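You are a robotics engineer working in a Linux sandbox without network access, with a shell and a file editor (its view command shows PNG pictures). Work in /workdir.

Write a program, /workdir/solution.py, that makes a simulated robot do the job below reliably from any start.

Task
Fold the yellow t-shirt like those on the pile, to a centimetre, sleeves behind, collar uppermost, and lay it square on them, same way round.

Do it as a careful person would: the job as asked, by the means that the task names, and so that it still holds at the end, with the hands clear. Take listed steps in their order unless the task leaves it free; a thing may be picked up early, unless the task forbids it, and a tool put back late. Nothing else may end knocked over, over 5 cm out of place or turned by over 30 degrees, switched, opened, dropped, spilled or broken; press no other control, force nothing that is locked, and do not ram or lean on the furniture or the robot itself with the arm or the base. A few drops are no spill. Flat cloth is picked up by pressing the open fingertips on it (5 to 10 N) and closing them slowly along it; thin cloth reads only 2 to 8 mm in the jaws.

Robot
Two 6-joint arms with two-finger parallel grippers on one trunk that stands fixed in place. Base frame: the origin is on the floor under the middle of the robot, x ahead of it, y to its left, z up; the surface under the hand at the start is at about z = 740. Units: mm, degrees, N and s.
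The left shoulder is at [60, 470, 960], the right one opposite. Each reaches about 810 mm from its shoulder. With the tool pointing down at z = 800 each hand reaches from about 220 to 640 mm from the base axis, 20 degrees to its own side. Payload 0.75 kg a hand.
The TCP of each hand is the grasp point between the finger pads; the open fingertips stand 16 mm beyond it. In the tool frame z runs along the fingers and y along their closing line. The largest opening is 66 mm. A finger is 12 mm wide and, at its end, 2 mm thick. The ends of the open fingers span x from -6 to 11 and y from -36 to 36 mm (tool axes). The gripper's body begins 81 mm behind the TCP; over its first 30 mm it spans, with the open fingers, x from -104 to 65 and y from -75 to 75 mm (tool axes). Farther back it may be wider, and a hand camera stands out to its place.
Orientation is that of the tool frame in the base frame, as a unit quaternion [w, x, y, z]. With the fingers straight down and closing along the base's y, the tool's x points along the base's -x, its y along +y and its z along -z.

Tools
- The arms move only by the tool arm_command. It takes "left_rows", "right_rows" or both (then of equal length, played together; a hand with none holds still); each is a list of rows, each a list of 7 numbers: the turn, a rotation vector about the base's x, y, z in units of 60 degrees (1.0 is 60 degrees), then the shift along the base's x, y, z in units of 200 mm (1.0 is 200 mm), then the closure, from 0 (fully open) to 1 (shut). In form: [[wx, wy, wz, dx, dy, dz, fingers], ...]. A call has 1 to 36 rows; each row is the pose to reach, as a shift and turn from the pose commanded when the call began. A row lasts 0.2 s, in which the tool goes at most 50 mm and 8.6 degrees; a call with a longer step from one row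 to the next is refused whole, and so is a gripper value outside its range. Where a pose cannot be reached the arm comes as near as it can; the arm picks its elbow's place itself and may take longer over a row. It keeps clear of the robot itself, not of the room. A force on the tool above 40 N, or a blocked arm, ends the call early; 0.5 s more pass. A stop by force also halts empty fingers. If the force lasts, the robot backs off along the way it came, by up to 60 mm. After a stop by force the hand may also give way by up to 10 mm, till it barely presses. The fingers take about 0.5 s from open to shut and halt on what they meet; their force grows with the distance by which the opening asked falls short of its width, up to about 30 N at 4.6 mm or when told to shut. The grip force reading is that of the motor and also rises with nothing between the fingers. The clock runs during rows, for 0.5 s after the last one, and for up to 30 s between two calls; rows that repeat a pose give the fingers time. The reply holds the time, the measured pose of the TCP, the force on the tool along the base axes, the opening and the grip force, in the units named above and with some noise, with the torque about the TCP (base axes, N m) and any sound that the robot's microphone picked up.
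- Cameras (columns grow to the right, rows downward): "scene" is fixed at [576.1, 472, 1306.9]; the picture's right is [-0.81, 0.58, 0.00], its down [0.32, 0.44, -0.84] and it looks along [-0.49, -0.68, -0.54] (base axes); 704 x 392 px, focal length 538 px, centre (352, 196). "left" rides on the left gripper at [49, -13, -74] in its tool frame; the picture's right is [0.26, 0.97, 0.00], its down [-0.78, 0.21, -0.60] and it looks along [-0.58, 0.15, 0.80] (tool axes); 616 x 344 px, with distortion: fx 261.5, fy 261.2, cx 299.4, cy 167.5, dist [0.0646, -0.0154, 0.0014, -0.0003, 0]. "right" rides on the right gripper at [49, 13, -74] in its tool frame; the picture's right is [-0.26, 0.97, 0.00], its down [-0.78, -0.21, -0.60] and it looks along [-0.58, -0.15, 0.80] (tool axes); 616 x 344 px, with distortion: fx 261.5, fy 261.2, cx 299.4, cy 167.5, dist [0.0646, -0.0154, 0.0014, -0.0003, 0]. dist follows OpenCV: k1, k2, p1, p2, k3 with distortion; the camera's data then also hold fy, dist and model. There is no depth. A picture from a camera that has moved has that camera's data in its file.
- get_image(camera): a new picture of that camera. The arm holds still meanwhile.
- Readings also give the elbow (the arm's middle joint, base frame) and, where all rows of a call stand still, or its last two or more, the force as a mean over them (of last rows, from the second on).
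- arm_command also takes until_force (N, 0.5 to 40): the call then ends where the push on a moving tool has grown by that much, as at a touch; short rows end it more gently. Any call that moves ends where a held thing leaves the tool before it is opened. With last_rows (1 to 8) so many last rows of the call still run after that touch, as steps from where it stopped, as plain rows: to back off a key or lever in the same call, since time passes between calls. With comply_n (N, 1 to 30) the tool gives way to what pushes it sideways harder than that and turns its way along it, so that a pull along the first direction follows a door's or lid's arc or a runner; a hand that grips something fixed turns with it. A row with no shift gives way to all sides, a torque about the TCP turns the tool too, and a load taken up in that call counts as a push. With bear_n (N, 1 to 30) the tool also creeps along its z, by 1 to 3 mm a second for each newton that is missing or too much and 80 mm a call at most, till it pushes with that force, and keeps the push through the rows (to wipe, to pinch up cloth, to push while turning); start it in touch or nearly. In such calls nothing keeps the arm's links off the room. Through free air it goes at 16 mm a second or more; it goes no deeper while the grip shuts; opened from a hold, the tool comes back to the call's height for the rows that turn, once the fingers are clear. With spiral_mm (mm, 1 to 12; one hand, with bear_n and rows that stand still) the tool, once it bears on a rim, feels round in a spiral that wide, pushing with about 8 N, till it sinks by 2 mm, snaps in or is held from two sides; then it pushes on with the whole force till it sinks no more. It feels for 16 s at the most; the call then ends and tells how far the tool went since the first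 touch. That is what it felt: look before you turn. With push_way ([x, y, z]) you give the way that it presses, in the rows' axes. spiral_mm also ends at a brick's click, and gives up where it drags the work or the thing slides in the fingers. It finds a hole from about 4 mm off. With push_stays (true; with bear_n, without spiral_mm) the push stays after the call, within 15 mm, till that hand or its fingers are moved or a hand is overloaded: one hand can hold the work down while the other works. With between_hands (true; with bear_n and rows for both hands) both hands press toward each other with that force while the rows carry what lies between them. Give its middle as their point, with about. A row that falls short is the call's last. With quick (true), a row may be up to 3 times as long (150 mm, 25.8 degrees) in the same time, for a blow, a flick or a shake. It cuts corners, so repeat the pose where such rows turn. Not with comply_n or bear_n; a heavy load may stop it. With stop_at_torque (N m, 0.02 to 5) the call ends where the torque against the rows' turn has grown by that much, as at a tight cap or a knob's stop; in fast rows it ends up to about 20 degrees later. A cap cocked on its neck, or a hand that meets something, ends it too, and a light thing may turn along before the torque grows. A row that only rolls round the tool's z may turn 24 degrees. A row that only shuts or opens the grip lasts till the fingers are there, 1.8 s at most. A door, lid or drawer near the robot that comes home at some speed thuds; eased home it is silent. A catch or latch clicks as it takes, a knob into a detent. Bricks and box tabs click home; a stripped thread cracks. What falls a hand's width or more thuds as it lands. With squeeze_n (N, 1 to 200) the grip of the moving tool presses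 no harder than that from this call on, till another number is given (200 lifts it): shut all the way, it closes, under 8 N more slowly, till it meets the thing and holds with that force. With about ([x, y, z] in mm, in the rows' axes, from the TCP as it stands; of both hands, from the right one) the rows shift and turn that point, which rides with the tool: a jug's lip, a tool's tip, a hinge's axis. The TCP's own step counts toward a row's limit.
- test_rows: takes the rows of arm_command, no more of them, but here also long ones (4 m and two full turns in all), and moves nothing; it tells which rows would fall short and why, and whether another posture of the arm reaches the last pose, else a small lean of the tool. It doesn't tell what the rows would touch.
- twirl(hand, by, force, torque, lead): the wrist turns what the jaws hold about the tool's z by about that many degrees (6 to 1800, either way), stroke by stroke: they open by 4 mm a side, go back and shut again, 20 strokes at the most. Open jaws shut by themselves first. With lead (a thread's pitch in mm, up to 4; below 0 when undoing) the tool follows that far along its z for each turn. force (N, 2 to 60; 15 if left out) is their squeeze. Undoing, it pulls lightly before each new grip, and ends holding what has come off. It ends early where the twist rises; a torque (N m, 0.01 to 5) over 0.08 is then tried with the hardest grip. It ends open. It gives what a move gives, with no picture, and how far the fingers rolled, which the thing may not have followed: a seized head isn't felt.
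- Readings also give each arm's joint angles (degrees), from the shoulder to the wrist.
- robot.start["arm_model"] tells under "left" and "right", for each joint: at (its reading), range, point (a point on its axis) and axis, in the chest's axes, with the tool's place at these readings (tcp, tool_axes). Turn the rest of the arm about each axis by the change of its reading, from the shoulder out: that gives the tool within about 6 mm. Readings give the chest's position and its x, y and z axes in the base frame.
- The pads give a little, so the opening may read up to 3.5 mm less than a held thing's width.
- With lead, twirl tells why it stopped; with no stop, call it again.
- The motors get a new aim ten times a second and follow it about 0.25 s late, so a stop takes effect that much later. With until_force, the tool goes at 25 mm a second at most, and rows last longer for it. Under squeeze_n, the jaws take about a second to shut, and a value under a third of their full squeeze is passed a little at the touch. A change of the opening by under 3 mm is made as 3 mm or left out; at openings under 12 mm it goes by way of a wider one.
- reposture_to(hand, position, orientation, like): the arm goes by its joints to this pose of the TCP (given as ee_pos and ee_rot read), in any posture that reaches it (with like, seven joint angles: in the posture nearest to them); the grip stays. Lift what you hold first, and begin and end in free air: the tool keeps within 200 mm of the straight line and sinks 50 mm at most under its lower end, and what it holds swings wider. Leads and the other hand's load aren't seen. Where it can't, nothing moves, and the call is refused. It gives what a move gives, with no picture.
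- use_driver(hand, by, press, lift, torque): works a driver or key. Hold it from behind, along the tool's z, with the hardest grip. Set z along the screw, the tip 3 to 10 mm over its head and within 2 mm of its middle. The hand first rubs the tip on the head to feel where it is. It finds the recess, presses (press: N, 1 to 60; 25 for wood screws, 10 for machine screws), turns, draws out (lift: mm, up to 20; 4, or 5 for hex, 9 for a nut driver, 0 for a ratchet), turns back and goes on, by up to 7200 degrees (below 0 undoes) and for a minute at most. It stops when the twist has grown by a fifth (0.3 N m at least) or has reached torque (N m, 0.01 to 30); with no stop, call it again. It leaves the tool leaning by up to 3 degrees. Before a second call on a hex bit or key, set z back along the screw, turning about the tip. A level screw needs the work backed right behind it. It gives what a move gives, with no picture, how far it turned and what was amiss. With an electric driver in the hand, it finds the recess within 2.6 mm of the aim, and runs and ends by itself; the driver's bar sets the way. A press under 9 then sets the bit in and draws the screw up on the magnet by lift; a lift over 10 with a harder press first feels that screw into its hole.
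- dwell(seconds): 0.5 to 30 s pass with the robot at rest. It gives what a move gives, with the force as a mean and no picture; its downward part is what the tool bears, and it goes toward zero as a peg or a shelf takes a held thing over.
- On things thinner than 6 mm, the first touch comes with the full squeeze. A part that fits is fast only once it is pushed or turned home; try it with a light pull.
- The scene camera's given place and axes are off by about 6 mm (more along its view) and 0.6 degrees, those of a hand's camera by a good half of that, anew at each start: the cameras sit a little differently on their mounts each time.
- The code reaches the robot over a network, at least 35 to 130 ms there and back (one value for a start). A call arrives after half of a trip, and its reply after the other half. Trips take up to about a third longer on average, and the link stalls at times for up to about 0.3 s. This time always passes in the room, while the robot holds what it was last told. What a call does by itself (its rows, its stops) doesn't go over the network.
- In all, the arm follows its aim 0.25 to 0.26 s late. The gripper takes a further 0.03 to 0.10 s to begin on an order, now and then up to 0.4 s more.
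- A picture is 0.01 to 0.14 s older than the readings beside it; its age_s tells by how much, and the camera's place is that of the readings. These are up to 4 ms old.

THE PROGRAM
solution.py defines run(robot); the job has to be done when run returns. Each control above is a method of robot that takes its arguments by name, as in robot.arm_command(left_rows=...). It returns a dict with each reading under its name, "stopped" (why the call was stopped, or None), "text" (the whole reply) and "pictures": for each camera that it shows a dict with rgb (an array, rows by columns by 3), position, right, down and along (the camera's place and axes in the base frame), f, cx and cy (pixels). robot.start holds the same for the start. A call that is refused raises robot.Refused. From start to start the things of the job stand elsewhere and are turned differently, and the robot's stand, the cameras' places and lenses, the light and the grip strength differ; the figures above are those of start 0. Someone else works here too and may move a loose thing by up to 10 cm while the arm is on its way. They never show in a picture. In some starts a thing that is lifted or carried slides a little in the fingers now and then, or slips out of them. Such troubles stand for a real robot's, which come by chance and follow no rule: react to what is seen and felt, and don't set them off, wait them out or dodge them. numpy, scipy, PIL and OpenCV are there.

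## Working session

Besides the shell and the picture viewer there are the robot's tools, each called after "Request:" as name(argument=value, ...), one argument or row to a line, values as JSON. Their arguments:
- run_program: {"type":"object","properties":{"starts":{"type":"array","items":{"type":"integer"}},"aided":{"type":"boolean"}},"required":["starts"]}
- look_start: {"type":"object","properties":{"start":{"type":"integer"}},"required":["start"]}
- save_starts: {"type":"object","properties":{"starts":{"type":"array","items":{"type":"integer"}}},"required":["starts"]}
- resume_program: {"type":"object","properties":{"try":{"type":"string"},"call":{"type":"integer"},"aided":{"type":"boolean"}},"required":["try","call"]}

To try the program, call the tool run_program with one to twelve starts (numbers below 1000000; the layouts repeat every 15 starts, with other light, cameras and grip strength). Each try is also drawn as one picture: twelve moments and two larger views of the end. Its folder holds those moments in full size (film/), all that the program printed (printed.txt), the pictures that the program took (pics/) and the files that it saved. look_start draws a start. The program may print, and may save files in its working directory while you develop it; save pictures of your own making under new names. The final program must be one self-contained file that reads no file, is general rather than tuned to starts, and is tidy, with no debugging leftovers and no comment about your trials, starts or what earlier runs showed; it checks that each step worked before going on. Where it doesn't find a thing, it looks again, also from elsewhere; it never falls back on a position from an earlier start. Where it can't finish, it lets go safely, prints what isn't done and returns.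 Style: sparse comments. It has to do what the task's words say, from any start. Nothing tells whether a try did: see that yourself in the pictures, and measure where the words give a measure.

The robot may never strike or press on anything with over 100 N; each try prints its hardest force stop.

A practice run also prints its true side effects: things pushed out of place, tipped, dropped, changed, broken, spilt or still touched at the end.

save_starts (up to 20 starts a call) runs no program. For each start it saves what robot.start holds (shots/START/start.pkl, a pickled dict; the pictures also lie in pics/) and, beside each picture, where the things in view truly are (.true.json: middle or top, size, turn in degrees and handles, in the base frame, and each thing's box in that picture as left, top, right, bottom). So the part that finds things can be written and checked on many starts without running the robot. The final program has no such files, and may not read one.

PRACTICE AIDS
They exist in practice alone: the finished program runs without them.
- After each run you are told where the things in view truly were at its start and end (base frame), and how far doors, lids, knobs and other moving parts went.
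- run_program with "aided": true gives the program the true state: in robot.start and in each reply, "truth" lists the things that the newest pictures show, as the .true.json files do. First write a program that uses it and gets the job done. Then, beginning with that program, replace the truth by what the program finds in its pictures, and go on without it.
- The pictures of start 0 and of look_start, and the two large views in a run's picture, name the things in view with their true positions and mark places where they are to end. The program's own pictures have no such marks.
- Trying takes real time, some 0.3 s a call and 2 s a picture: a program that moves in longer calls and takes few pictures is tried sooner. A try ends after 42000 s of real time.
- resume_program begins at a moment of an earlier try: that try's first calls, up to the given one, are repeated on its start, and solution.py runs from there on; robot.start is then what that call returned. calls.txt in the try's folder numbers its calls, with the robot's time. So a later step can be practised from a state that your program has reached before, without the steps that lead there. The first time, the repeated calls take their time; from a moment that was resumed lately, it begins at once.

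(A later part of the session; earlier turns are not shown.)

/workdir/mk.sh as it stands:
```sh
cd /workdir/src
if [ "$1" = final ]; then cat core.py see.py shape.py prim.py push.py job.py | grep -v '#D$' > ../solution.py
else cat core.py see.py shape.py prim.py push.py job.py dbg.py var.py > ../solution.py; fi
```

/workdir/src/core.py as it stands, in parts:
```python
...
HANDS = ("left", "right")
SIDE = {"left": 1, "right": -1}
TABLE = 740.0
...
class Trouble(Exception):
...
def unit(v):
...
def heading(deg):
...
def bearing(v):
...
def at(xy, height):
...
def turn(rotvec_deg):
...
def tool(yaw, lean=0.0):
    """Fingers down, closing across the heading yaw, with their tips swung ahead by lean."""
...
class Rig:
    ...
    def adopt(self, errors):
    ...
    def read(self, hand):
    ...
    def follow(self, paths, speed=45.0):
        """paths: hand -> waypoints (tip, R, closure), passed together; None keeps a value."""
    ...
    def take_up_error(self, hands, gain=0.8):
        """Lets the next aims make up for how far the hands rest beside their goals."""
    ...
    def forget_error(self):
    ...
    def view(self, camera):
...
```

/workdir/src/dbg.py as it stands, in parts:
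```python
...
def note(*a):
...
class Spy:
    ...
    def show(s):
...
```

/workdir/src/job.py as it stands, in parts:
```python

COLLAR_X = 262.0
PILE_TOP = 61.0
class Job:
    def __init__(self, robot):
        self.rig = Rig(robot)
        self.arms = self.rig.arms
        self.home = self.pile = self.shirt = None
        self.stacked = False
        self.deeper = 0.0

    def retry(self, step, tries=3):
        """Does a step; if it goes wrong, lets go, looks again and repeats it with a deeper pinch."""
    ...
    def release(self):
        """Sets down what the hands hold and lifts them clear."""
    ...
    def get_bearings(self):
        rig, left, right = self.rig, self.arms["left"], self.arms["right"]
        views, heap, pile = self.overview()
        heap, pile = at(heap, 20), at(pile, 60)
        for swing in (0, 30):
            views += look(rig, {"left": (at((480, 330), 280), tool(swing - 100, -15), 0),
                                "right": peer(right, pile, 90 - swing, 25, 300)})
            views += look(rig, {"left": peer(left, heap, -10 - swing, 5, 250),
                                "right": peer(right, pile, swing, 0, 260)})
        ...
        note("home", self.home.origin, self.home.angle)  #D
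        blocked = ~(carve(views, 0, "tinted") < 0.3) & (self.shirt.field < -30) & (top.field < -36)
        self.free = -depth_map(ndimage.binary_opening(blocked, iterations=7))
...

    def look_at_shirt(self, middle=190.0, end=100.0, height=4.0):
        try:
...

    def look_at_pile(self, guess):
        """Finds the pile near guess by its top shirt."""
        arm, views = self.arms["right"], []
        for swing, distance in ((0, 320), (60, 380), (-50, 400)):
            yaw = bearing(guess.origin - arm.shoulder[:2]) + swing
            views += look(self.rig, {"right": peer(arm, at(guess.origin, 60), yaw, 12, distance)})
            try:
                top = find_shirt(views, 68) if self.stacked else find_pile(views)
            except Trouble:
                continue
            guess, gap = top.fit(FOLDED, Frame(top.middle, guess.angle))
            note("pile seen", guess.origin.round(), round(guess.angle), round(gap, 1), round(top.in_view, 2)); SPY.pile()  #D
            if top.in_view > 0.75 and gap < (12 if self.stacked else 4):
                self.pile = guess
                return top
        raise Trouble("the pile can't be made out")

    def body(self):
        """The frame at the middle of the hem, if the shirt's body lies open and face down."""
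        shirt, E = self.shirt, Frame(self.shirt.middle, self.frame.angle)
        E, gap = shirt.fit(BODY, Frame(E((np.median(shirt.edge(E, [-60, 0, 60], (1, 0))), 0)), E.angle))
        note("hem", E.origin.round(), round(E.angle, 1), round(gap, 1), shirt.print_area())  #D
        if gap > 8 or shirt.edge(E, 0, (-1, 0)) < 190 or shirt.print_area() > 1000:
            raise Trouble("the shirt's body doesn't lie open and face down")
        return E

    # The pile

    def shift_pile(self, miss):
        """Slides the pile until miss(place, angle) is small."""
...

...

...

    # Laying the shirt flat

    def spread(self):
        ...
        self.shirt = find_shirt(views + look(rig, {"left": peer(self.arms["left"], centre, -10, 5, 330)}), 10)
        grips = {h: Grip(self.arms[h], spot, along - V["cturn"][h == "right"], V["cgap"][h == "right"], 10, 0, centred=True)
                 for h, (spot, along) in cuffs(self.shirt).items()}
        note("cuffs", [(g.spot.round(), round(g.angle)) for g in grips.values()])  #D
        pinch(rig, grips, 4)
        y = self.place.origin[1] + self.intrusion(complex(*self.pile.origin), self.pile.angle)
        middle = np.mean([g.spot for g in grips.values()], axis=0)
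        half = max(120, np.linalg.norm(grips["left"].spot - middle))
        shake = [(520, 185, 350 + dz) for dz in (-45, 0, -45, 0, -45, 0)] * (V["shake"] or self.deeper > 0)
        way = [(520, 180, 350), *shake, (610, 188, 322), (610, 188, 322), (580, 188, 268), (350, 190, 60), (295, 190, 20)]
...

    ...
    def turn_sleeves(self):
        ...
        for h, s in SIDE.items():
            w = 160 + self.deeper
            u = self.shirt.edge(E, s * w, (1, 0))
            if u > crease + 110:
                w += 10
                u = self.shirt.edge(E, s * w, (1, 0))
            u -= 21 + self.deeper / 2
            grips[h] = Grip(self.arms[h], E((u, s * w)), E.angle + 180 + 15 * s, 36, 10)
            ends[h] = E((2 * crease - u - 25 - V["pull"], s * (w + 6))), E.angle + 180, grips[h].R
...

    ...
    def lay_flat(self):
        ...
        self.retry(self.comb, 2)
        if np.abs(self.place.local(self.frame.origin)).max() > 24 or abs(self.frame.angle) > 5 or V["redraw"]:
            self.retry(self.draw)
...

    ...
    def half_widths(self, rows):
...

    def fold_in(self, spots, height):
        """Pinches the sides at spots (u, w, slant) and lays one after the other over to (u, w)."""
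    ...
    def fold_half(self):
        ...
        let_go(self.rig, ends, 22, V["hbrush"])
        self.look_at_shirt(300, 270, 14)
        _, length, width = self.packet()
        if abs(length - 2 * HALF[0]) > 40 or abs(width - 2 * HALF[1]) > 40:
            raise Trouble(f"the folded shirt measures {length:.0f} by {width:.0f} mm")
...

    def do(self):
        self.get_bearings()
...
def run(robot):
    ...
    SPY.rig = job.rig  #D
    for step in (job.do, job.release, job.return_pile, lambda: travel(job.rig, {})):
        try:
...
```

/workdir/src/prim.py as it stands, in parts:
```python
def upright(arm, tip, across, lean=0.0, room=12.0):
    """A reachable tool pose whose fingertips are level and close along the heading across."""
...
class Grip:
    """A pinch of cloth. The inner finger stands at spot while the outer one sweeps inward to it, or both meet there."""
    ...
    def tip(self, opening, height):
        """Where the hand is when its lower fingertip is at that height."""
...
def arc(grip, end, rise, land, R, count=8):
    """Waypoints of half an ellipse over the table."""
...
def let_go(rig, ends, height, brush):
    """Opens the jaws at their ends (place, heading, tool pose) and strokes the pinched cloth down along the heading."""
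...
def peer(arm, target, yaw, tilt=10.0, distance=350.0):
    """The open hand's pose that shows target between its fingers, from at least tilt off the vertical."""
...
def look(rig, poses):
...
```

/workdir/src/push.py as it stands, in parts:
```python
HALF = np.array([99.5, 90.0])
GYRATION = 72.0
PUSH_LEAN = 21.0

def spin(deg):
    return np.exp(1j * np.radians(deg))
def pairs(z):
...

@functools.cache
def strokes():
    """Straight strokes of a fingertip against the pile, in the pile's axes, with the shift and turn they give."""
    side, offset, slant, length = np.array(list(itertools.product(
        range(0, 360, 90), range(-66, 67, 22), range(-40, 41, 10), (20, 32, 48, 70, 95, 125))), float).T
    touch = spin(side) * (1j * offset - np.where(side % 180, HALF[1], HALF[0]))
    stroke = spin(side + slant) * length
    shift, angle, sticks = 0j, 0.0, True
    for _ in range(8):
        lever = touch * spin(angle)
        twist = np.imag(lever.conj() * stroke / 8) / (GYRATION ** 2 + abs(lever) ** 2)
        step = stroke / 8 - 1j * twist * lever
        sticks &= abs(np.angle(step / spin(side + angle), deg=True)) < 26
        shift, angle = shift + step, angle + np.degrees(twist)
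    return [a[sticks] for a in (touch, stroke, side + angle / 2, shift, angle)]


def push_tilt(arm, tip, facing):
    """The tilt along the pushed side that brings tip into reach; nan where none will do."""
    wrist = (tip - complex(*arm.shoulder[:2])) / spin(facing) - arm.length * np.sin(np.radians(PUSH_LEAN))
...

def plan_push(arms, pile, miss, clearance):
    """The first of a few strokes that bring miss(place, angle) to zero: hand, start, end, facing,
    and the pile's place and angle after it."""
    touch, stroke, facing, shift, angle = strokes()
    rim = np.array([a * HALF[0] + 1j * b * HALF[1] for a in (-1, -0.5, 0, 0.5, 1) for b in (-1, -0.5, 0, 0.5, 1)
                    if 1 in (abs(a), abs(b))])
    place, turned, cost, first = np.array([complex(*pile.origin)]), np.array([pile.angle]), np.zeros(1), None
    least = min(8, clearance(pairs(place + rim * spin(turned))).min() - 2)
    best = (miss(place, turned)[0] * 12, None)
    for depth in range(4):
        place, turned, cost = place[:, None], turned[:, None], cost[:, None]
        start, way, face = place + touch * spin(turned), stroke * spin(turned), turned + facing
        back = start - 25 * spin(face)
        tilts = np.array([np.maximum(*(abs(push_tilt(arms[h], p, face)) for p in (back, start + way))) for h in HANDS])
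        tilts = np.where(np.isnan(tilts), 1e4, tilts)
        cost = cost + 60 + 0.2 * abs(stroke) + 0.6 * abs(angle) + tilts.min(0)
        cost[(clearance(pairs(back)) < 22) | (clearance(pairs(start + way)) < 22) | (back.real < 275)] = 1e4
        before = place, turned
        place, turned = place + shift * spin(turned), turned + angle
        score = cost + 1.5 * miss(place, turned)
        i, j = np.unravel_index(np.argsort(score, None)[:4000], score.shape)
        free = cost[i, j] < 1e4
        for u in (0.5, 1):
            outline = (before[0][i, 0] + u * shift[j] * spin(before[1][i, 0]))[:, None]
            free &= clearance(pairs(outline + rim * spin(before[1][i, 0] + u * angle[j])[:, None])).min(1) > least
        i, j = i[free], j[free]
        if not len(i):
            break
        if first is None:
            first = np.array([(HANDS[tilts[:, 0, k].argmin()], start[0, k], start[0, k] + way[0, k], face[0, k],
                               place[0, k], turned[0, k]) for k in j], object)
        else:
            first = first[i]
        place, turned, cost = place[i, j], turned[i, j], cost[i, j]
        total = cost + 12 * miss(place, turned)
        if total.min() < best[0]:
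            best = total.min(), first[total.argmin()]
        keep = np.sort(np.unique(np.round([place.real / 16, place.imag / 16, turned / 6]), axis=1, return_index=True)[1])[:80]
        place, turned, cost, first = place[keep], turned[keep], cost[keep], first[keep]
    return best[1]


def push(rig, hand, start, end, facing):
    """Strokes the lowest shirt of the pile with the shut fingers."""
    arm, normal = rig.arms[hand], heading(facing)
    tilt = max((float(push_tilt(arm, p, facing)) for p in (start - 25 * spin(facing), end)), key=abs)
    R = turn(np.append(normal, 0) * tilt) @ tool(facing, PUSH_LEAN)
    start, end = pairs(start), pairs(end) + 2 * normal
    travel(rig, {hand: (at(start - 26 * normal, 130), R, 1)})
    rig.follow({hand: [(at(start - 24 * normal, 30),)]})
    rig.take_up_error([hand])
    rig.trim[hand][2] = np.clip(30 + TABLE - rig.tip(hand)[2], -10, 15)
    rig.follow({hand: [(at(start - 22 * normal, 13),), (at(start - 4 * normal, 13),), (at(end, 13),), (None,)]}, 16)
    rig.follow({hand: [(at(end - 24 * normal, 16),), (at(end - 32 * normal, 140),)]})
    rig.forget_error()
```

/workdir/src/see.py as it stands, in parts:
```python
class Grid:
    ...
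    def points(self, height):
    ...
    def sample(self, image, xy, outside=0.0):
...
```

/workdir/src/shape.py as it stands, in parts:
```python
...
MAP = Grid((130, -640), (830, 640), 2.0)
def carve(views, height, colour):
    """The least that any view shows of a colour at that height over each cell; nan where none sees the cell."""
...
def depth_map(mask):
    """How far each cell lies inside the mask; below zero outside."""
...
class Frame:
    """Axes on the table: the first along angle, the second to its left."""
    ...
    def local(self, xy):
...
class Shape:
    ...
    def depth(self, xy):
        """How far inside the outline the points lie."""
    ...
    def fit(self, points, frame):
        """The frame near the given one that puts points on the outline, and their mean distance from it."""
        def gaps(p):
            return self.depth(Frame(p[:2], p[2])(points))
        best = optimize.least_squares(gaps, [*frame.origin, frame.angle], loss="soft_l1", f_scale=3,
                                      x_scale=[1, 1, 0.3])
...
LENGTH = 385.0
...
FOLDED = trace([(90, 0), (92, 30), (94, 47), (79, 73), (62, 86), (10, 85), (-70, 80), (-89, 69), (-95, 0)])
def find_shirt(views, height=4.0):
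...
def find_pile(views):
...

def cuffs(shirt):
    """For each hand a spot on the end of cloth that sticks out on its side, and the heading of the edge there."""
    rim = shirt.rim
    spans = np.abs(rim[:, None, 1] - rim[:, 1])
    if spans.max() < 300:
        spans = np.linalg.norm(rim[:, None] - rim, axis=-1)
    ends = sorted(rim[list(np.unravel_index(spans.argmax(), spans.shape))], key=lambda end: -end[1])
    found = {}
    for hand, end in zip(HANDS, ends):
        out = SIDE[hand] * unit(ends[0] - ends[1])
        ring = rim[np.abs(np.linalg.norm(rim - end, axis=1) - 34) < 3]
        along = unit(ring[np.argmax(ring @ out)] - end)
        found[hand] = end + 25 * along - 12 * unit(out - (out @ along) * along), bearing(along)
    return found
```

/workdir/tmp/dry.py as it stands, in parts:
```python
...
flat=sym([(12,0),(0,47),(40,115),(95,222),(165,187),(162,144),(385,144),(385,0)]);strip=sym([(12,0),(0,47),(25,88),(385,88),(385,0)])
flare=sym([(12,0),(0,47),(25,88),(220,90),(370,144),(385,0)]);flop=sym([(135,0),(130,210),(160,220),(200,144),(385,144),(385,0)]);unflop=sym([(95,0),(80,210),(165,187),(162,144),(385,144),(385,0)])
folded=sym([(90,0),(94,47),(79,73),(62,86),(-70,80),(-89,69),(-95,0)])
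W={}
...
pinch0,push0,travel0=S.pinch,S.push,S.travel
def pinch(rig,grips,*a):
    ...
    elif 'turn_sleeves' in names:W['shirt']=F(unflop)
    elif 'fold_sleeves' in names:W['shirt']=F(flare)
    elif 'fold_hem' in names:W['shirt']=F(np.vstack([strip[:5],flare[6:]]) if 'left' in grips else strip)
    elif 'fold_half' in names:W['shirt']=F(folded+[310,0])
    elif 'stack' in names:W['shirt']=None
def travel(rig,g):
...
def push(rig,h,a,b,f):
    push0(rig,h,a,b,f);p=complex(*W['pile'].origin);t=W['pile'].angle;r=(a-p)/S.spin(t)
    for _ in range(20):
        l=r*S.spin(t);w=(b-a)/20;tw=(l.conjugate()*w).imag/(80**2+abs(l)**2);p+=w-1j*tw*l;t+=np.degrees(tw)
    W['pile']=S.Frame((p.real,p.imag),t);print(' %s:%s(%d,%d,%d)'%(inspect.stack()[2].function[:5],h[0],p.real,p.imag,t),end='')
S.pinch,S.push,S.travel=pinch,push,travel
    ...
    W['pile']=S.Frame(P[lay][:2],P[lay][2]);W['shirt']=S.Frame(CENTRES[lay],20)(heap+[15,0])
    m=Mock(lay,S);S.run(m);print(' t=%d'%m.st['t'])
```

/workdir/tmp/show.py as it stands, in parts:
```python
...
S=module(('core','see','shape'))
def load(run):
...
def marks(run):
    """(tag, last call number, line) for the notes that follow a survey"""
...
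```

View /workdir/tmp/a.png

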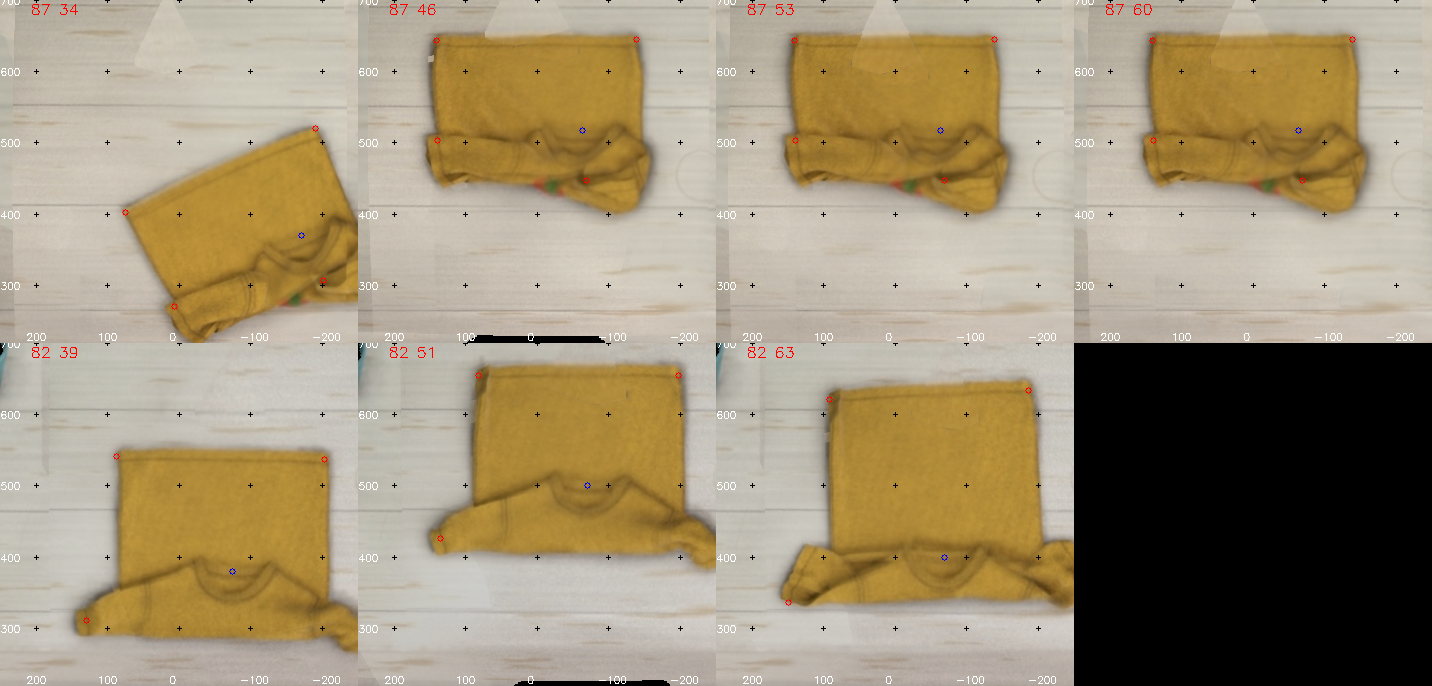

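```bash
cd /workdir; cp -r src old/src019; python - <<'EOF'
import re
def sub(path,a,b,count=1):
    s=open(path).read();assert a in s,(path,a);open(path,'w').write(s.replace(a,b,count))
def between(path,a,b,new):
    s=open(path).read();i=s.index(a);j=s.index(b,i) if b else len(s);open(path,'w').write(s[:i]+new+s[j:])

between('src/shape.py','def cuffs(shirt):',None,'''def cuffs(shirt):
    """For each hand a pinch (spot, heading, gap) on the end of cloth that sticks out on its side."""
    rim = shirt.rim
    spans = np.abs(rim[:, None, 1] - rim[:, 1])
    if spans.max() < 300:
        spans = np.linalg.norm(rim[:, None] - rim, axis=-1)
    ends = sorted(rim[list(np.unravel_index(spans.argmax(), spans.shape))], key=lambda end: -end[1])
    found = {}
    for hand, end in zip(HANDS, ends):
        out = SIDE[hand] * unit(ends[0] - ends[1])
        near = rim[np.linalg.norm(rim - end, axis=1) < 60] - end
        ring = near[np.linalg.norm(near, axis=1) > 56]
        along = unit(ring[np.argmax(ring @ out)])
        normal = unit(out - (out @ along) * along)
        if (near @ normal).max() < 6.5:
            # A straight hem is gathered along its length, a rounded end is straddled.
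            found[hand] = end + 25 * along - 12 * normal, bearing(along), 42
        else:
            across = heading(bearing(out) + 90)
            chord = near[near @ out > -16] @ across
            found[hand] = end - 17 * out + across * (chord.min() + chord.max()) / 2, bearing(across), 62
    return found
''')
sub('src/shape.py','''        def gaps(p):
            return self.depth(Frame(p[:2], p[2])(points))
''','''        points = points[MAP.sample(np.float32(self.seen), frame(points)) > 0.5]
        if len(points) < 12:
            return frame, np.inf

        def gaps(p):
            return self.depth(Frame(p[:2], p[2])(points))
''')

between('src/push.py','GYRATION','def spin','''GYRATION = 63.0
PUSH_LEAN = 21.0
STAND_OFF = 28.0


''')
between('src/push.py','@functools.cache','def push_tilt','''@functools.cache
def strokes():
    """Straight strokes of a fingertip against the pile, in the pile's axes, with the shift and turn they give."""
    side, offset, slant, length = np.array(list(itertools.product(
        range(0, 360, 90), range(-60, 61, 15), range(-30, 31, 10), (15, 25, 38, 55, 75, 100, 125))), float).T
    half = np.where(side % 180, HALF[1], HALF[0])
    touch, stroke = spin(side) * (1j * offset - half), spin(side + slant) * length
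    shift, angle, stays = 0j, 0.0, True
    for _ in range(10):
        step = stroke / 10 / spin(side + angle)
        ahead = step.real / (1 + (offset / GYRATION) ** 2)
        twist = -offset * ahead / GYRATION ** 2
        offset = offset + step.imag + twist * half
        shift, angle = shift + ahead * spin(side + angle), angle + np.degrees(twist)
        stays &= (abs(offset) < 62) & (abs(angle) < 35)
    return [a[stays] for a in (touch, stroke, side + angle / 2, shift, angle)]


''')
between('src/push.py','def plan_push','def push(','''def plan_push(arms, pile, miss, clearance):
    """The first of a few strokes that bring miss(place, angle) down: hand, start, end, facing,
    and the pile's place and angle after it."""
    touch, stroke, facing, shift, angle = strokes()
    rim = np.array([a * HALF[0] + 1j * b * HALF[1] for a in (-1, -0.5, 0, 0.5, 1) for b in (-1, -0.5, 0, 0.5, 1)
                    if 1 in (abs(a), abs(b))])
    place, turned, cost, first = np.array([complex(*pile.origin)]), np.array([pile.angle]), np.zeros(1), None
    least, nearest = min(8, clearance(pairs(place + rim * spin(turned))).min() - 2), min(318, pile.origin[0] - 4)
    best = (miss(place, turned)[0] * 12, None)
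    for _ in range(4):
        place, turned, cost = place[:, None], turned[:, None], cost[:, None]
        start, way, face = place + touch * spin(turned), stroke * spin(turned), turned + facing
        back = start - STAND_OFF * spin(face)
        tilts = np.array([np.maximum(*(abs(push_tilt(arms[h], p, face)) for p in (back, start + way))) for h in HANDS])
        tilts = np.where(np.isnan(tilts), 1e4, tilts)
        cost = cost + 60 + 0.2 * abs(stroke) + 0.6 * abs(angle) + tilts.min(0)
        cost[(clearance(pairs(back)) < 20) | (clearance(pairs(start + way)) < 20) | (back.real < 275)] = 1e4
        before = place, turned
        place, turned = place + shift * spin(turned), turned + angle
        cost[place.real < nearest] = 1e4
        score = cost + 1.5 * miss(place, turned)
        i, j = np.unravel_index(np.argsort(score, None)[:6000], score.shape)
        free = cost[i, j] < 1e4
        for u in (0.5, 1):
            middle = (before[0][i, 0] + u * shift[j] * spin(before[1][i, 0]))[:, None]
            free &= clearance(pairs(middle + rim * spin(before[1][i, 0] + u * angle[j])[:, None])).min(1) > least
        i, j = i[free], j[free]
        if not len(i):
            break
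        if first is None:
            first = np.array([(HANDS[tilts[:, 0, k].argmin()], start[0, k], start[0, k] + way[0, k], face[0, k],
                               place[0, k], turned[0, k]) for k in j], object)
        else:
            first = first[i]
        place, turned, cost = place[i, j], turned[i, j], cost[i, j]
        total = cost + 12 * miss(place, turned)
        if total.min() < best[0]:
            best = total.min(), first[total.argmin()]
        cells = np.round([place.real / 16, place.imag / 16, turned / 6])
        keep = np.sort(np.unique(cells, axis=1, return_index=True)[1])[:120]
        place, turned, cost, first = place[keep], turned[keep], cost[keep], first[keep]
    return best[1]


''')
between('src/push.py','def push(',None,'''def push(rig, hand, start, end, facing):
    """Strokes the lowest shirt of the pile with the shut fingers."""
    arm, normal = rig.arms[hand], heading(facing)
    tilt = max((float(push_tilt(arm, p, facing)) for p in (start - STAND_OFF * spin(facing), end)), key=abs)
    R = turn(np.append(normal, 0) * tilt) @ tool(facing, PUSH_LEAN)
    start, end, height = pairs(start), pairs(end) + 2 * normal, V["pz"] + 0.1 * abs(tilt)
    back = start - STAND_OFF * normal
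    travel(rig, {hand: (at(back - 12 * normal, 140), R, 1)})
    rig.take_up_error([hand])
    rig.follow({hand: [(at(back, 26),)]})
    rig.take_up_error([hand])
    rig.trim[hand][2] = np.clip(26 + TABLE - rig.tip(hand)[2], -10, 15)
    rig.follow({hand: [(at(xy, height),) for xy in (back, back, start - 4 * normal, end, end)]}, 16)
    rig.follow({hand: [(at(end - 24 * normal, 16),), (at(end - 36 * normal, 140),)]})
    rig.forget_error()
''')

J='src/job.py'
sub(J,'COLLAR_X = 262.0','COLLAR_X = 250.0')
sub(J,'''        self.stacked = False
''','''        self.stacked, self.outline = False, FOLDED
''')
between(J,'        blocked = ~(carve','    def look_at_shirt','''        tint, bare = carve(views, 0, "tinted"), (self.shirt.field < -30) & (top.field < -36)
        self.free, seen_free = (-depth_map(ndimage.binary_opening(blocked & bare, iterations=7))
                                for blocked in (~(tint < 0.3), tint > 0.3))
        lane = np.stack(np.meshgrid(np.arange(380, 680, 20), np.arange(-150, 151, 20)), -1)
        y = max(range(25, -40, -5), key=lambda y: min(MAP.sample(seen_free, lane + [0, y]).min(), 40))
        self.frame = self.place = Frame((COLLAR_X, y), 0)
        note("place", y)  #D

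''')
between(J,'    def look_at_pile','    def body','''    def look_at_pile(self, guess):
        """Finds the pile near guess by its top shirt."""
        arm, views = self.arms["right"], []
        for swing, distance in ((0, 320), (60, 380), (-50, 400)):
            yaw = bearing(guess.origin - arm.shoulder[:2]) + swing
            views += look(self.rig, {"right": peer(arm, at(guess.origin, 60), yaw, 12, distance)})
            try:
                top = find_shirt(views, PILE_TOP + 12) if self.stacked else find_pile(views)
            except Trouble:
                continue
            guess, gap = top.fit(self.outline, Frame(top.middle, guess.angle))
            note("pile seen", guess.origin.round(), round(guess.angle), round(gap, 1), round(top.in_view, 2)); SPY.pile()  #D
            if top.in_view > (0.55 if swing < 0 else 0.75) and gap < (8 if self.stacked else 4):
                self.pile = guess
                return
        raise Trouble("the pile can't be made out")

    def follow_pile(self):
        """Looks at the pile again. If someone has moved it, that move stays."""
        before = self.pile
        self.look_at_pile(before)
        if np.linalg.norm(self.pile.origin - before.origin) > 30:
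            self.home = Frame(self.home.origin + self.pile.origin - before.origin,
                              self.home.angle + self.pile.angle - before.angle)

''')
between(J,'    def shift_pile','    # Laying the shirt flat','''    def shift_pile(self, faults):
        """Slides the pile until none of faults(place, angle) is above zero, and tells the worst that is left."""
        def miss(place, angle):
            beyond = sum(np.maximum(fault + 10, 0) ** 2 for fault in faults(place, angle))
            return np.sqrt(beyond) + 0.04 * self.astray(place, angle)

        def worst():
            return max(faults(complex(*self.pile.origin), self.pile.angle))

        free = self.free if self.stacked else np.minimum(self.free, -self.shirt.field)
        if worst() > 0:
            self.follow_pile()
        for _ in range(7):
            plan = plan_push(self.arms, self.pile, miss, lambda xy: MAP.sample(free, xy)) if worst() > 0 else None
            if plan is None:
                break
            note("push", *[np.round(p, 1) if not isinstance(p, str) else p for p in plan])  #D
            try:
                push(self.rig, *plan[:4])
            except Trouble as why:
                print(f"push: {why}")
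                self.release()
            self.look_at_pile(Frame(pairs(plan[4]), plan[5]))
        note("SHIFTED", round(worst()))  #D
        return worst()

    def astray(self, place, angle):
        return np.hypot(abs(place - complex(*self.home.origin)), 1.4 * (angle - self.home.angle))

    def intrusion(self, place, angle):
        """How far the pile reaches into the room that the spread shirt needs."""
        reach = HALF[1] * abs(np.cos(np.radians(angle))) + HALF[0] * abs(np.sin(np.radians(angle)))
        return np.imag(place) + reach + 240 - self.place.origin[1]

    def clear_room(self):
        self.shift_pile(lambda place, angle: [self.intrusion(place, angle)])

    def fetch_pile(self):
        """Slides the pile to where both hands can lay the folded shirt on it."""
        G, length, _ = self.packet()
        corner, shoulder = complex(*G((length / 2 - 24, -66))), complex(*self.arms["left"].shoulder[:2])

        def faults(place, angle):
            far, near, other = (place + spin(angle) * p for p in (120 + 66j, -90 + 66j, -90 - 66j))
            gap = np.imag((corner - place) / spin(angle)) - HALF[1]
            return [50 - gap, abs(far - shoulder) - 755, abs(near - shoulder) - 735,
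                    220 - np.minimum(np.real(near), np.real(other)), 2 * (abs(angle - 10) - 28)]
        if self.shift_pile(faults) > 25:
            raise Trouble("the pile can't be brought into reach of both hands")

    def return_pile(self):
        if self.home and self.shift_pile(lambda place, angle: [self.astray(place, angle) - 22]) > 18:
            raise Trouble("the pile isn't back in its place")

''')
sub(J,'''Grip(self.arms[h], spot, along - V["cturn"][h == "right"], V["cgap"][h == "right"], 10, 0, centred=True)
                 for h, (spot, along) in cuffs(self.shirt).items()}''','''Grip(self.arms[h], *cuff, 10, 0, centred=True) for h, cuff in cuffs(self.shirt).items()}''')
sub(J,'round(g.angle)) for g','round(g.angle), g.gap) for g')
sub(J,'self.place.origin[1] + self.intrusion(complex(*self.pile.origin), self.pile.angle)','self.place.origin[1] + max(self.intrusion(complex(*self.pile.origin), self.pile.angle), 0)')
sub(J,' * (V["shake"] or self.deeper > 0)',' * (self.deeper > 0)')
sub(J,'''            w = 160 + self.deeper
            u = self.shirt.edge(E, s * w, (1, 0))
            if u > crease + 110:
                w += 10
                u = self.shirt.edge(E, s * w, (1, 0))
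            u -= 21 + self.deeper / 2
''','''            span = self.shirt.edge(E, crease + np.arange(25, 90, 10), (0, s)).max()
            w = min(160 + self.deeper, span - 14)
            u = self.shirt.edge(E, s * w, (1, 0))
            if u > crease + 110 and span > w + 20:
                w += 10
                u = self.shirt.edge(E, s * w, (1, 0))
            u = min(u, crease + 110) - 21 - self.deeper / 2
''')
sub(J,' or V["redraw"]:',':')
between(J,'    def fold_in','    def do(self)','''    def fold_in(self, hand, start, end, slant, height):
        """Pinches a side at start and lays it over to end; both are given along and out from the middle line."""
        rig, F, s = self.rig, self.frame, SIDE[hand]
        grip = Grip(self.arms[hand], F((start[0], s * start[1])), F.angle - s * (90 + slant), 38 + self.deeper)
        goal = F((end[0], s * end[1]))
        R = upright(self.arms[hand], at(goal, 20), F.angle - s * (90 - slant))
        pinch(rig, {hand: grip})
        rig.follow({hand: arc(grip, goal, max(0.38 * (start[1] - end[1]) - 20, 33), height + 4, R)}, 35)
        let_go(rig, {hand: (goal, F.angle - 90 * s, R)}, height, V["brush"])
        self.look_at_shirt(height=6)
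        note("widths", *self.half_widths([45, 100, 160, 220, 290, 345]).values())  #D

    def fold_sleeves(self):
        for h, other, height in (("left", "right", V["sz"]), ("right", "left", V["sz"] + 4)):
            widths = self.half_widths([100, 118, 160])
            if widths[h][1] > 125:
                fold, w = V["fold"], widths[h][1] - 22 - self.deeper
                if widths[other][1] < 125:
                    fold += np.clip(V["fold"] - 3 - widths[other].mean(), -8, 8)
                self.fold_in(h, (118, w), (118 + V["du"], 2 * fold - w), 20, height)
                if self.half_widths(118)[h] > 125:
                    raise Trouble("a sleeve still sticks out")
        self.centre_frame()

    def centre_frame(self):
        """Sets the frame on the middle line of the folded-in shirt, at its collar."""
        F, widths = self.frame, self.half_widths([70, 100, 130, 160, 190])
        collar = -np.mean([self.shirt.edge(F, s * np.arange(30, 60, 3), (-1, 0)).max() for s in (1, -1)])
        self.frame = Frame(F((collar, np.mean(widths["left"] - widths["right"]) / 2)), F.angle)
        note("centre", F.local(self.frame.origin).round())  #D

    def fold_hem(self):
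        for h, s in SIDE.items():
            edge = self.half_widths(345)[h]
            if edge > V["narrow"]:
                u = min(self.shirt.edge(self.frame, s * 70, (1, 0)), LENGTH) - 35
                w = edge - 19 - self.deeper
                self.fold_in(h, (u, w), (u + 7, min(2 * V["hemw"] - w, w - V["roll"])), 0, 14)
        if max(edges.max() for edges in self.half_widths(np.arange(50, 350, 20)).values()) > 108:
            raise Trouble("the sides aren't folded in")

    def fold_half(self):
        """Lays the hem over onto the sleeves."""
        F, shirt, grips, ends = self.frame, self.shirt, {}, {}
        deep = 22 + self.deeper
        spans = {h: edge - deep for h, edge in self.half_widths(LENGTH - 30).items()}
        for h, s in SIDE.items():
            u = shirt.edge(F, s * spans[h], (1, 0)) - 24
            grips[h] = Grip(self.arms[h], F((u, s * spans[h])), F.angle - 135 * s, deep + 22, 24, 3)
            end = F((V["T"] - u, s * (np.mean([*spans.values()]) + V["hwide"])))
            ends[h] = end, F.angle + 135 * s, upright(self.arms[h], at(end, 25), F.angle + 135 * s, 24)
            note("half", u, spans[h])  #D
        pinch(self.rig, grips)
        self.rig.follow({h: arc(g, ends[h][0], V["hrise"], V["hz"] + 10, ends[h][2]) for h, g in grips.items()}, 35)
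        let_go(self.rig, ends, V["hz"], V["hbrush"])
        self.look_at_shirt(100, 100, 12)
        _, length, width = self.packet()
        if abs(length - 2 * HALF[0]) > 40 or abs(width - 2 * HALF[1]) > 40:
            raise Trouble(f"the folded shirt measures {length:.0f} by {width:.0f} mm")

    def packet(self, angle=None):
        """The folded shirt's middle and heading, its length and its width."""
        shirt = self.shirt
        G = Frame(shirt.middle, self.frame.angle if angle is None else angle)
        left, right = (shirt.edge(G, [-55, -30, 0, 30, 55], (0, s)) for s in (1, -1))
        near, far = (shirt.edge(G, [-48, -24, 0, 24, 48], (s, 0)) for s in (-1, 1))
        near, far = (np.mean([edge[:2].max(), edge[3:].max()]) for edge in (near, far))
        note("packet", G.origin.round(), "L %.0f W %.0f" % (near + far, left.mean() + right.mean()), *(shirt.edge(G, [-48, 0, 48], (s, 0)) for s in (-1, 1)), left, right)  #D
        left, right = left.mean(), right.mean()
        return Frame(G(((far - near) / 2, (left - right) / 2)), G.angle), near + far, left + right

    def stack(self):
        """Lifts the folded shirt by the corners of its fold and drapes it on the pile, chest up."""
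        rig, (G, length, _) = self.rig, self.packet()
        pile, deep, grips, ends, paths = self.pile, V["deep"] + self.deeper, {}, {}, {}
        u = self.shirt.edge(G, [-V["w"], V["w"]], (1, 0)).mean() - deep
        for h, s in SIDE.items():
            w, lean = s * V["w"], 36 if h == "left" else 10
            grips[h] = Grip(self.arms[h], G((u, w)), G.angle + 180, deep + 18, lean, 3)
            last, w = V["bias"] - u, w + s * V["twide"]
            R = tool(pile.angle - 90 * s, lean)
            ends[h] = pile((last, w)), pile.angle + 180, R
            way = ((120, 190), (120, V["z1"]), (85, V["z1"] - 5), (30, V["z2"]), (last + 45, 52), (last + 6, 24))
            paths[h] = [(at(G((u - 10, w)), 90),), (at(G((u - 50, w)), 170),), (at(G((u - 50, w)), 240),),
                        *((at(pile((ahead, w)), PILE_TOP + up), R) for ahead, up in way)]
        pinch(rig, grips)
        if V["film"]: film(rig, paths)  #D
        else:  #D
         rig.follow(paths, 28)  #D
        let_go(rig, ends, PILE_TOP + V["tz"], V["tbrush"])
        self.stacked = True

    def check_stack(self):
        rig, pile, top = self.rig, self.pile, at(self.pile.origin, 70)
        views = look(rig, {h: peer(self.arms[h], top, pile.angle - 90 * SIDE[h], 28, 330) for h in HANDS})
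        views += look(rig, {"right": peer(self.arms["right"], top, pile.angle, 8, 330)})
        self.shirt = find_shirt(views, PILE_TOP + 12)
        G, length, width = self.packet(pile.angle)
        self.outline = pile.local(self.shirt.rim[::4])
        note("STACK", pile.local(G.origin).round(), round(length), round(width), pile.origin.round(), round(pile.angle, 1)); SPY.show(); SPY.pile()  #D
        print(f"stacked {length:.0f} by {width:.0f} mm, {np.linalg.norm(G.origin - pile.origin):.0f} mm off the pile's middle")

''')
sub(J,'''        self.look_at_shirt(300, 270, 14)
        self.retry(self.stack)
''','''        self.follow_pile()
        self.look_at_shirt(100, 100, 12)
        self.retry(self.stack)
        self.check_stack()
''')
sub(J,'''    for step in (job.do,''','''    if V["resume"]: resume(job)  #D
    for step in (job.do,''')
open('src/dbg.py','a').write('''
def film(rig, paths):
    for i in range(len(paths["left"])):
        rig.follow({h: p[i:i + 1] for h, p in paths.items()}, 28); rig.view("scene")

def resume(job):
    run, steps = V["resume"]; rig = job.rig
    rig.adopt(pickle.load(open(f"/workdir/runs/{run}/cal.pkl", "rb")))
    job.free = np.float32(np.minimum(MAP.xy[..., 0] - 195, 200))
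    job.frame = job.place = Frame(*V["frame"]); job.home = job.pile = Frame(*V["pile"])
    def do():
        job.look_at_pile(job.pile); job.home = job.pile
        job.look_at_shirt(height=6)
        for s in steps.split():
            if s == "look": job.look_at_shirt(100, 100, 12)
            elif s in ("fold_sleeves", "fold_hem", "fold_half", "stack"): job.retry(getattr(job, s))
            else: getattr(job, s)()
    job.do = do; job.return_pile = lambda: None
''')
EOF
cat > src/var.py <<'EOF'

V = dict(resume=None, film=0, dwide=4, pull=10, pz=6, brush=0.6, sz=18, du=-18, fold=85, narrow=94, hemw=90, roll=26,
         T=406, hwide=-2, hrise=90, hz=28, hbrush=0.6, deep=24, w=66, bias=-6, twide=3, z1=125, z2=95, tz=16, tbrush=0.3)
VARIANTS = {
    88: dict(resume=("019_start88", "fold_sleeves fold_hem fold_half fetch_pile look stack check_stack"), film=1, frame=((255, -15), 0), pile=((450, -380), -10)),
}
EOF
grep -n -E "^(flat|pile seen|sleeves)" runs/019_start{88,75}/notes.txt | head -20; awk '/^flat/{print last; exit} /^\[/{last=$0}' runs/019_start88/notes.txt | cut -c1-30;  awk '/^flat/{print last; exit} /^\[/{last=$0}' runs/019_start75/notes.txt | cut -c1-30; head -3 runs/019_start88/calls.txt; python tmp/cf.py 019_start75 019_start76 019_start77 019_start79 019_start82 019_start84 019_start88 019_start87
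```

```text
runs/019_start88/notes.txt:19:pile seen [ 414. -397.] -23 1.5 0.88
runs/019_start88/notes.txt:64:flat [257. -28.] 2.6 4.5
runs/019_start88/notes.txt:65:sleeves {'left': (118, np.float64(186.0), 20, 113, np.float64(-18.0)), 'right': (118, np.float64(175.5), 20, 113, np.float64(-7.5))}
runs/019_start88/notes.txt:103:pile seen [ 420. -334.] 11 1.2 1.0
runs/019_start88/notes.txt:115:pile seen [ 394. -251.] 31 1.2 1.0
runs/019_start88/notes.txt:127:pile seen [ 383. -232.] 40 1.4 1.0
runs/019_start88/notes.txt:139:pile seen [ 356. -195.] 40 1.3 1.0
runs/019_start88/notes.txt:151:pile seen [ 353. -188.] 36 1.4 1.0
runs/019_start88/notes.txt:181:pile seen [ 393. -232.] 21 6.6 0.89
runs/019_start88/notes.txt:193:pile seen [ 398. -318.] -21 6.3 1.0
runs/019_start88/notes.txt:205:pile seen [ 450. -334.] -28 6.8 0.94
runs/019_start75/notes.txt:52:flat [246. -26.] 2.6 6.3
runs/019_start75/notes.txt:65:flat [259. -26.] 3.2 5.3
runs/019_start75/notes.txt:66:sleeves {'left': (118, np.float64(187.5), 20, 118, np.float64(-19.5)), 'right': (118, np.float64(165.5), 20, 118, np.float64(2.5))}
runs/019_start75/notes.txt:104:pile seen [ 326. -261.] 22 1.9 0.88
runs/019_start75/notes.txt:116:pile seen [ 333. -141.] 7 1.2 1.0
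runs/019_start75/notes.txt:128:pile seen [ 343. -185.] 11 1.3 1.0
runs/019_start75/notes.txt:140:pile seen [ 346. -196.] 17 1.4 1.0
runs/019_start75/notes.txt:152:pile seen [ 343. -182.] 16 1.2 1.0
runs/019_start75/notes.txt:164:pile seen [ 352. -211.] 28 1.4 1.0
[68] t=138.3 r=6 rows=12 | l [
[62] t=114.1 r=6 rows=12 | l [
1 2.2 s arm_command
2 2.3 s get_image
3 2.4 s get_image
```

View /workdir/tmp/a.png

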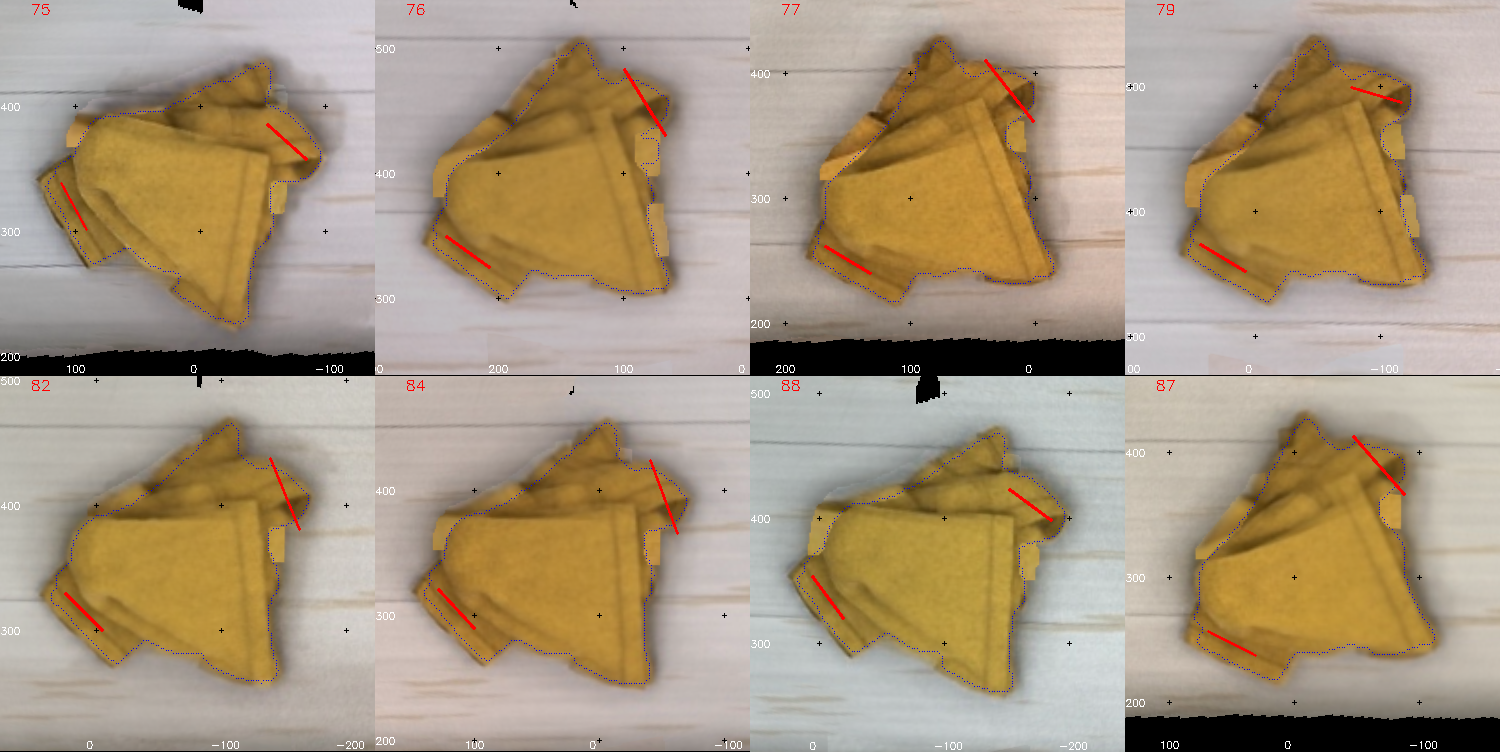

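```bash
cd /workdir; cat > tmp/cf2.py <<'EOF'
import sys,glob;sys.path.insert(0,'/workdir/tmp')
from show import *
R=[]
for f in sorted(glob.glob('runs/019_*')):
    run=f[5:];m=[m for m in marks(run) if m[0]=='cuffs']
    if not m:continue
    L,V=load(run);n=m[0][1];R.append(S.find_shirt([v for v in V if n-3<=v.n<=n and v.camera!='scene'],10).rim)
pickle.dump(R,open('tmp/rims.pkl','wb'))
for rim in R:
    spans=np.linalg.norm(rim[:,None]-rim,axis=-1);ends=sorted(rim[list(np.unravel_index(spans.argmax(),spans.shape))],key=lambda e:-e[1])
    for s,end in zip((1,-1),ends):
        out=s*S.unit(ends[0]-ends[1]);o=[]
        for r in (50,60,68):
            near=rim[np.linalg.norm(rim-end,axis=1)<r]-end;ring=near[np.linalg.norm(near,axis=1)>r-4]
            along=S.unit(ring[np.argmax(ring@out)]);nm=S.unit(out-(out@along)*along);o+=[(near@nm).max(),(ring@out).max()]
        print(np.round(o).astype(int),round(np.ptp((rim-end)[(rim-end)@out>-8]@S.heading(S.bearing(out)+90))),end=' | ')
    print()
EOF
python tmp/cf2.py
```

```text
[  1 -19   1 -21   1 -25] 24 | [  3 -29   5 -37   1 -33] 28 | 
[  2 -18   1 -21   2 -24] 31 | [  8 -30   8 -37   4 -35] 26 | 
[  2 -17   2 -21   2 -24] 28 | [  9 -32   7 -36   5 -37] 27 | 
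[  1 -19   1 -23   1 -27] 26 | [  4 -25   7 -35   5 -39] 26 | 
[  2 -17   2 -21   3 -25] 28 | [  9 -32   6 -35   5 -38] 27 | 
[  1 -16   1 -22   1 -23] 29 | [  1 -26   4 -29   2 -29] 28 | 
[  0 -19   0 -22   0 -25] 22 | [  8 -31   7 -36   5 -38] 27 | 
[  1 -17   1 -21   1 -25] 28 | [  9 -32   8 -37   4 -37] 27 | 
[  1 -18   1 -22   1 -26] 21 | [  8 -31   7 -35   3 -35] 29 | 
[  3 -17   3 -20   3 -23] 28 | [  8 -29   7 -34   5 -36] 30 | 
[  2 -17   2 -21   2 -26] 25 | [  5 -29   5 -36   1 -32] 29 | 
```

```bash
cd /workdir; python - <<'EOF'
s=open('src/shape.py').read()
i=s.index('        near = rim[np.linalg.norm(rim - end, axis=1) < 60]');j=s.index('        else:\n            across')
s=s[:i]+'''        near = rim[np.linalg.norm(rim - end, axis=1) < 50] - end
        ring = near[np.linalg.norm(near, axis=1) > 46]
        along = unit(ring[np.argmax(ring @ out)])
        # A blunt end is gathered along its edge, a narrow one is straddled.
        if along @ out > -0.46:
            found[hand] = end + 25 * along - 12 * unit(out - (out @ along) * along), bearing(along), 42
'''+s[j:]
open('src/shape.py','w').write(s)
s=open('tmp/dry.py').read()
s=s.replace("F(folded+[310,0])","F(folded[::-1]*[-1.06,1]+[100,0])").replace("    elif 'fold_sleeves' in names:W['shirt']=F(flare)","    elif 'fold_sleeves' in names:W['shirt']=F(np.vstack([flare[:6],flat[8:]]) if 'left' in grips else flare)")
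i=s.index("    push0(rig,h,a,b,f);");j=s.index("    W['pile']=S.Frame((p.real")
s=s[:i]+'''    push0(rig,h,a,b,f);p=complex(*W['pile'].origin);t=W['pile'].angle;side=round((f-t)/90)*90;half=90 if side%180 else 99.5
    for u in np.linspace(0,1,40):
        l=(a+u*(b-a)-p)/S.spin(t+side);pen=max(l.real+half,0);o=l.imag+3;ah=pen/(1+(o/60)**2);p+=ah*S.spin(t+side);t-=np.degrees(o*ah/60**2)
'''+s[j:]
s=s.replace("S.run(m);","S.VARIANTS.clear();S.run(m);")
open('tmp/dry.py','w').write(s)
s=open('src/var.py').read().replace("frame=((255, -15), 0), pile=((450, -380), -10)","frame=((257, -28), 2.6), pile=((414, -397), -23)")
open('src/var.py','w').write(s)
EOF
sh mk.sh; python - <<'EOF'
import pickle,types,sys;sys.path.insert(0,'/workdir');import solution as S
for rim in pickle.load(open('/workdir/tmp/rims.pkl','rb')):print([c[2] for c in S.cuffs(types.SimpleNamespace(rim=rim)).values()],end='')
EOF
time python tmp/dry.py 0 1 2 3 4 5 6 7 8 9 10 11 12 13 14 2>&1 | cut -c1-330
```

```text
[42, 62][42, 62][42, 62][42, 62][42, 62][42, 62][42, 62][42, 62][42, 62][42, 62][42, 62]== 0 (333, -369, -3)
 fetch:r(333,-249,6)stacked 189 by 168 mm, 1 mm off the pile's middle
 retur:r(335,-372,0) t=237
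== 1 (544, -160, 12)
 clear:r(568,-261,3) clear:r(572,-324,-1) fetch:r(559,-237,8) fetch:r(528,-153,30)stacked 188 by 167 mm, 0 mm off the pile's middle
 retur:r(542,-147,15) t=274
== 2 (425, -164, 2)
 clear:r(431,-269,-6) clear:r(429,-316,-1) fetch:r(417,-195,12)stacked 188 by 168 mm, 1 mm off the pile's middle
 retur:r(415,-166,0) t=265
== 3 (420, -316, -16)
 clear:r(414,-337,-14) fetch:r(407,-262,19) fetch:r(399,-239,18)stacked 190 by 168 mm, 0 mm off the pile's middle
 retur:r(405,-306,-14) t=262
== 4 (380, -417, 6)
 fetch:r(354,-301,9) fetch:r(346,-256,15)stacked 189 by 168 mm, 0 mm off the pile's middle
 retur:r(355,-293,14) retur:r(374,-416,7) t=257
== 5 (326, -330, 13)
 fetch:r(333,-215,-10) fetch:l(332,-226,0)stacked 188 by 168 mm, 0 mm off the pile's middle
 retur:r(335,-324,14) t=247
== 6 (506, -248, 28)
 clear:r(531,-338,8) fetch:r(520,-286,14) fetch:r(476,-185,19)stacked 188 by 167 mm, 1 mm off the pile's middle
 retur:r(503,-245,23) t=262
== 7 (444, -279, 27)
 clear:r(488,-353,25) fetch:r(447,-261,23) fetch:r(432,-226,22)stacked 188 by 167 mm, 0 mm off the pile's middle
 retur:r(452,-277,20) t=263
== 8 (436, -234, -9)
 clear:r(410,-338,-6) fetch:r(394,-223,12)stacked 187 by 168 mm, 0 mm off the pile's middle
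 retur:r(413,-314,5) retur:r(430,-232,-18) t=264
== 9 (341, -170, -16)
 clear:r(319,-167,0) clear:r(348,-273,28) clear:r(399,-357,29) fetch:r(348,-245,23)stacked 188 by 167 mm, 0 mm off the pile's middle
 retur:r(346,-171,-14) t=280
== 10 (504, -377, 2)
 fetch:r(493,-332,20) fetch:r(445,-218,20)stacked 187 by 169 mm, 0 mm off the pile's middle
 retur:r(477,-305,13) retur:r(493,-384,1) t=258
== 11 (472, -287, 31)
 clear:r(505,-350,23) fetch:r(477,-281,21) fetch:r(449,-213,25)stacked 187 by 167 mm, 0 mm off the pile's middle
 retur:r(481,-279,28) t=262
== 12 (366, -243, 3)
 clear:r(355,-336,-7) fetch:r(348,-246,9)stacked 188 by 166 mm, 0 mm off the pile's middle
 t=239
== 13 (457, -324, -31)
 clear:r(503,-351,-29) fetch:r(517,-289,4) fetch:r(479,-188,23)stacked 188 by 168 mm, 0 mm off the pile's middle
 retur:r(480,-260,-14)   ROOM right 1 [ 508. -133.  846.] -15
   ROOM right 2 [ 506. -135.  836.] -40
   ROOM right 3 [ 505. -136.  826.] -23
   ROOM right 4 [ 499. -155.  762.] -22
   ROOM right 5 [ 500. -157.  762.] -40
   ROOM right 6 [ 500. -158.  762.] -15
 retur:r(459,-322,-25) t=277
== 14 (353, -411, 0)
 fetch:r(346,-290,10) fetch:r(341,-269,16)stacked 187 by 169 mm, 0 mm off the pile's middle
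 retur:r(347,-292,12) retur:r(352,-411,2) t=257
real	1m15.628s
user	1m12.766s
sys	0m3.055s
```

Request:
resume_program(
  try="019_start88",
  call=70,
  aided=true,
)

```text
start 88: the program ran to its end; ended at 295 s after 106 calls; force stops 0; side effects: tee pile was pushed out of place; picture: runs/020_start88/film.png
truly, at the start (base frame, mm): small yellow t-shirt middle [367.0, -86.0, 763.0], its own corners (two of the hem, then the upper outer ends) [[276.0, -89.0, 742.0], [335.0, -160.0, 755.0], [406.0, -183.0, 751.0], [352.0, 20.0, 741.0]], the middle of its top edge [467.0, -139.0, 754.0], 24% lying open; folded small t-shirt middle [457.0, -324.0, 791.0], turned -121.0 degrees; folded small t-shirt middle [455.0, -320.0, 770.0], turned -120.0 degrees; folded small t-shirt middle [446.0, -320.0, 750.0], turned -123.0 degrees
truly, at the end (base frame, mm): small yellow t-shirt middle [404.0, -246.0, 809.0], its own corners (two of the hem, then the upper outer ends) [[421.0, -138.0, 803.0], [474.0, -311.0, 763.0], [494.0, -248.0, 802.0], [463.0, -242.0, 814.0]], the middle of its top edge [502.0, -208.0, 790.0], 36% lying open; folded small t-shirt middle [401.0, -234.0, 791.0], turned -71.0 degrees; folded small t-shirt middle [402.0, -230.0, 770.0], turned -69.0 degrees; folded small t-shirt middle [399.0, -233.0, 750.0], turned -72.0 degrees
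stacked 190 by 186 mm, 3 mm off the pile's middle
```

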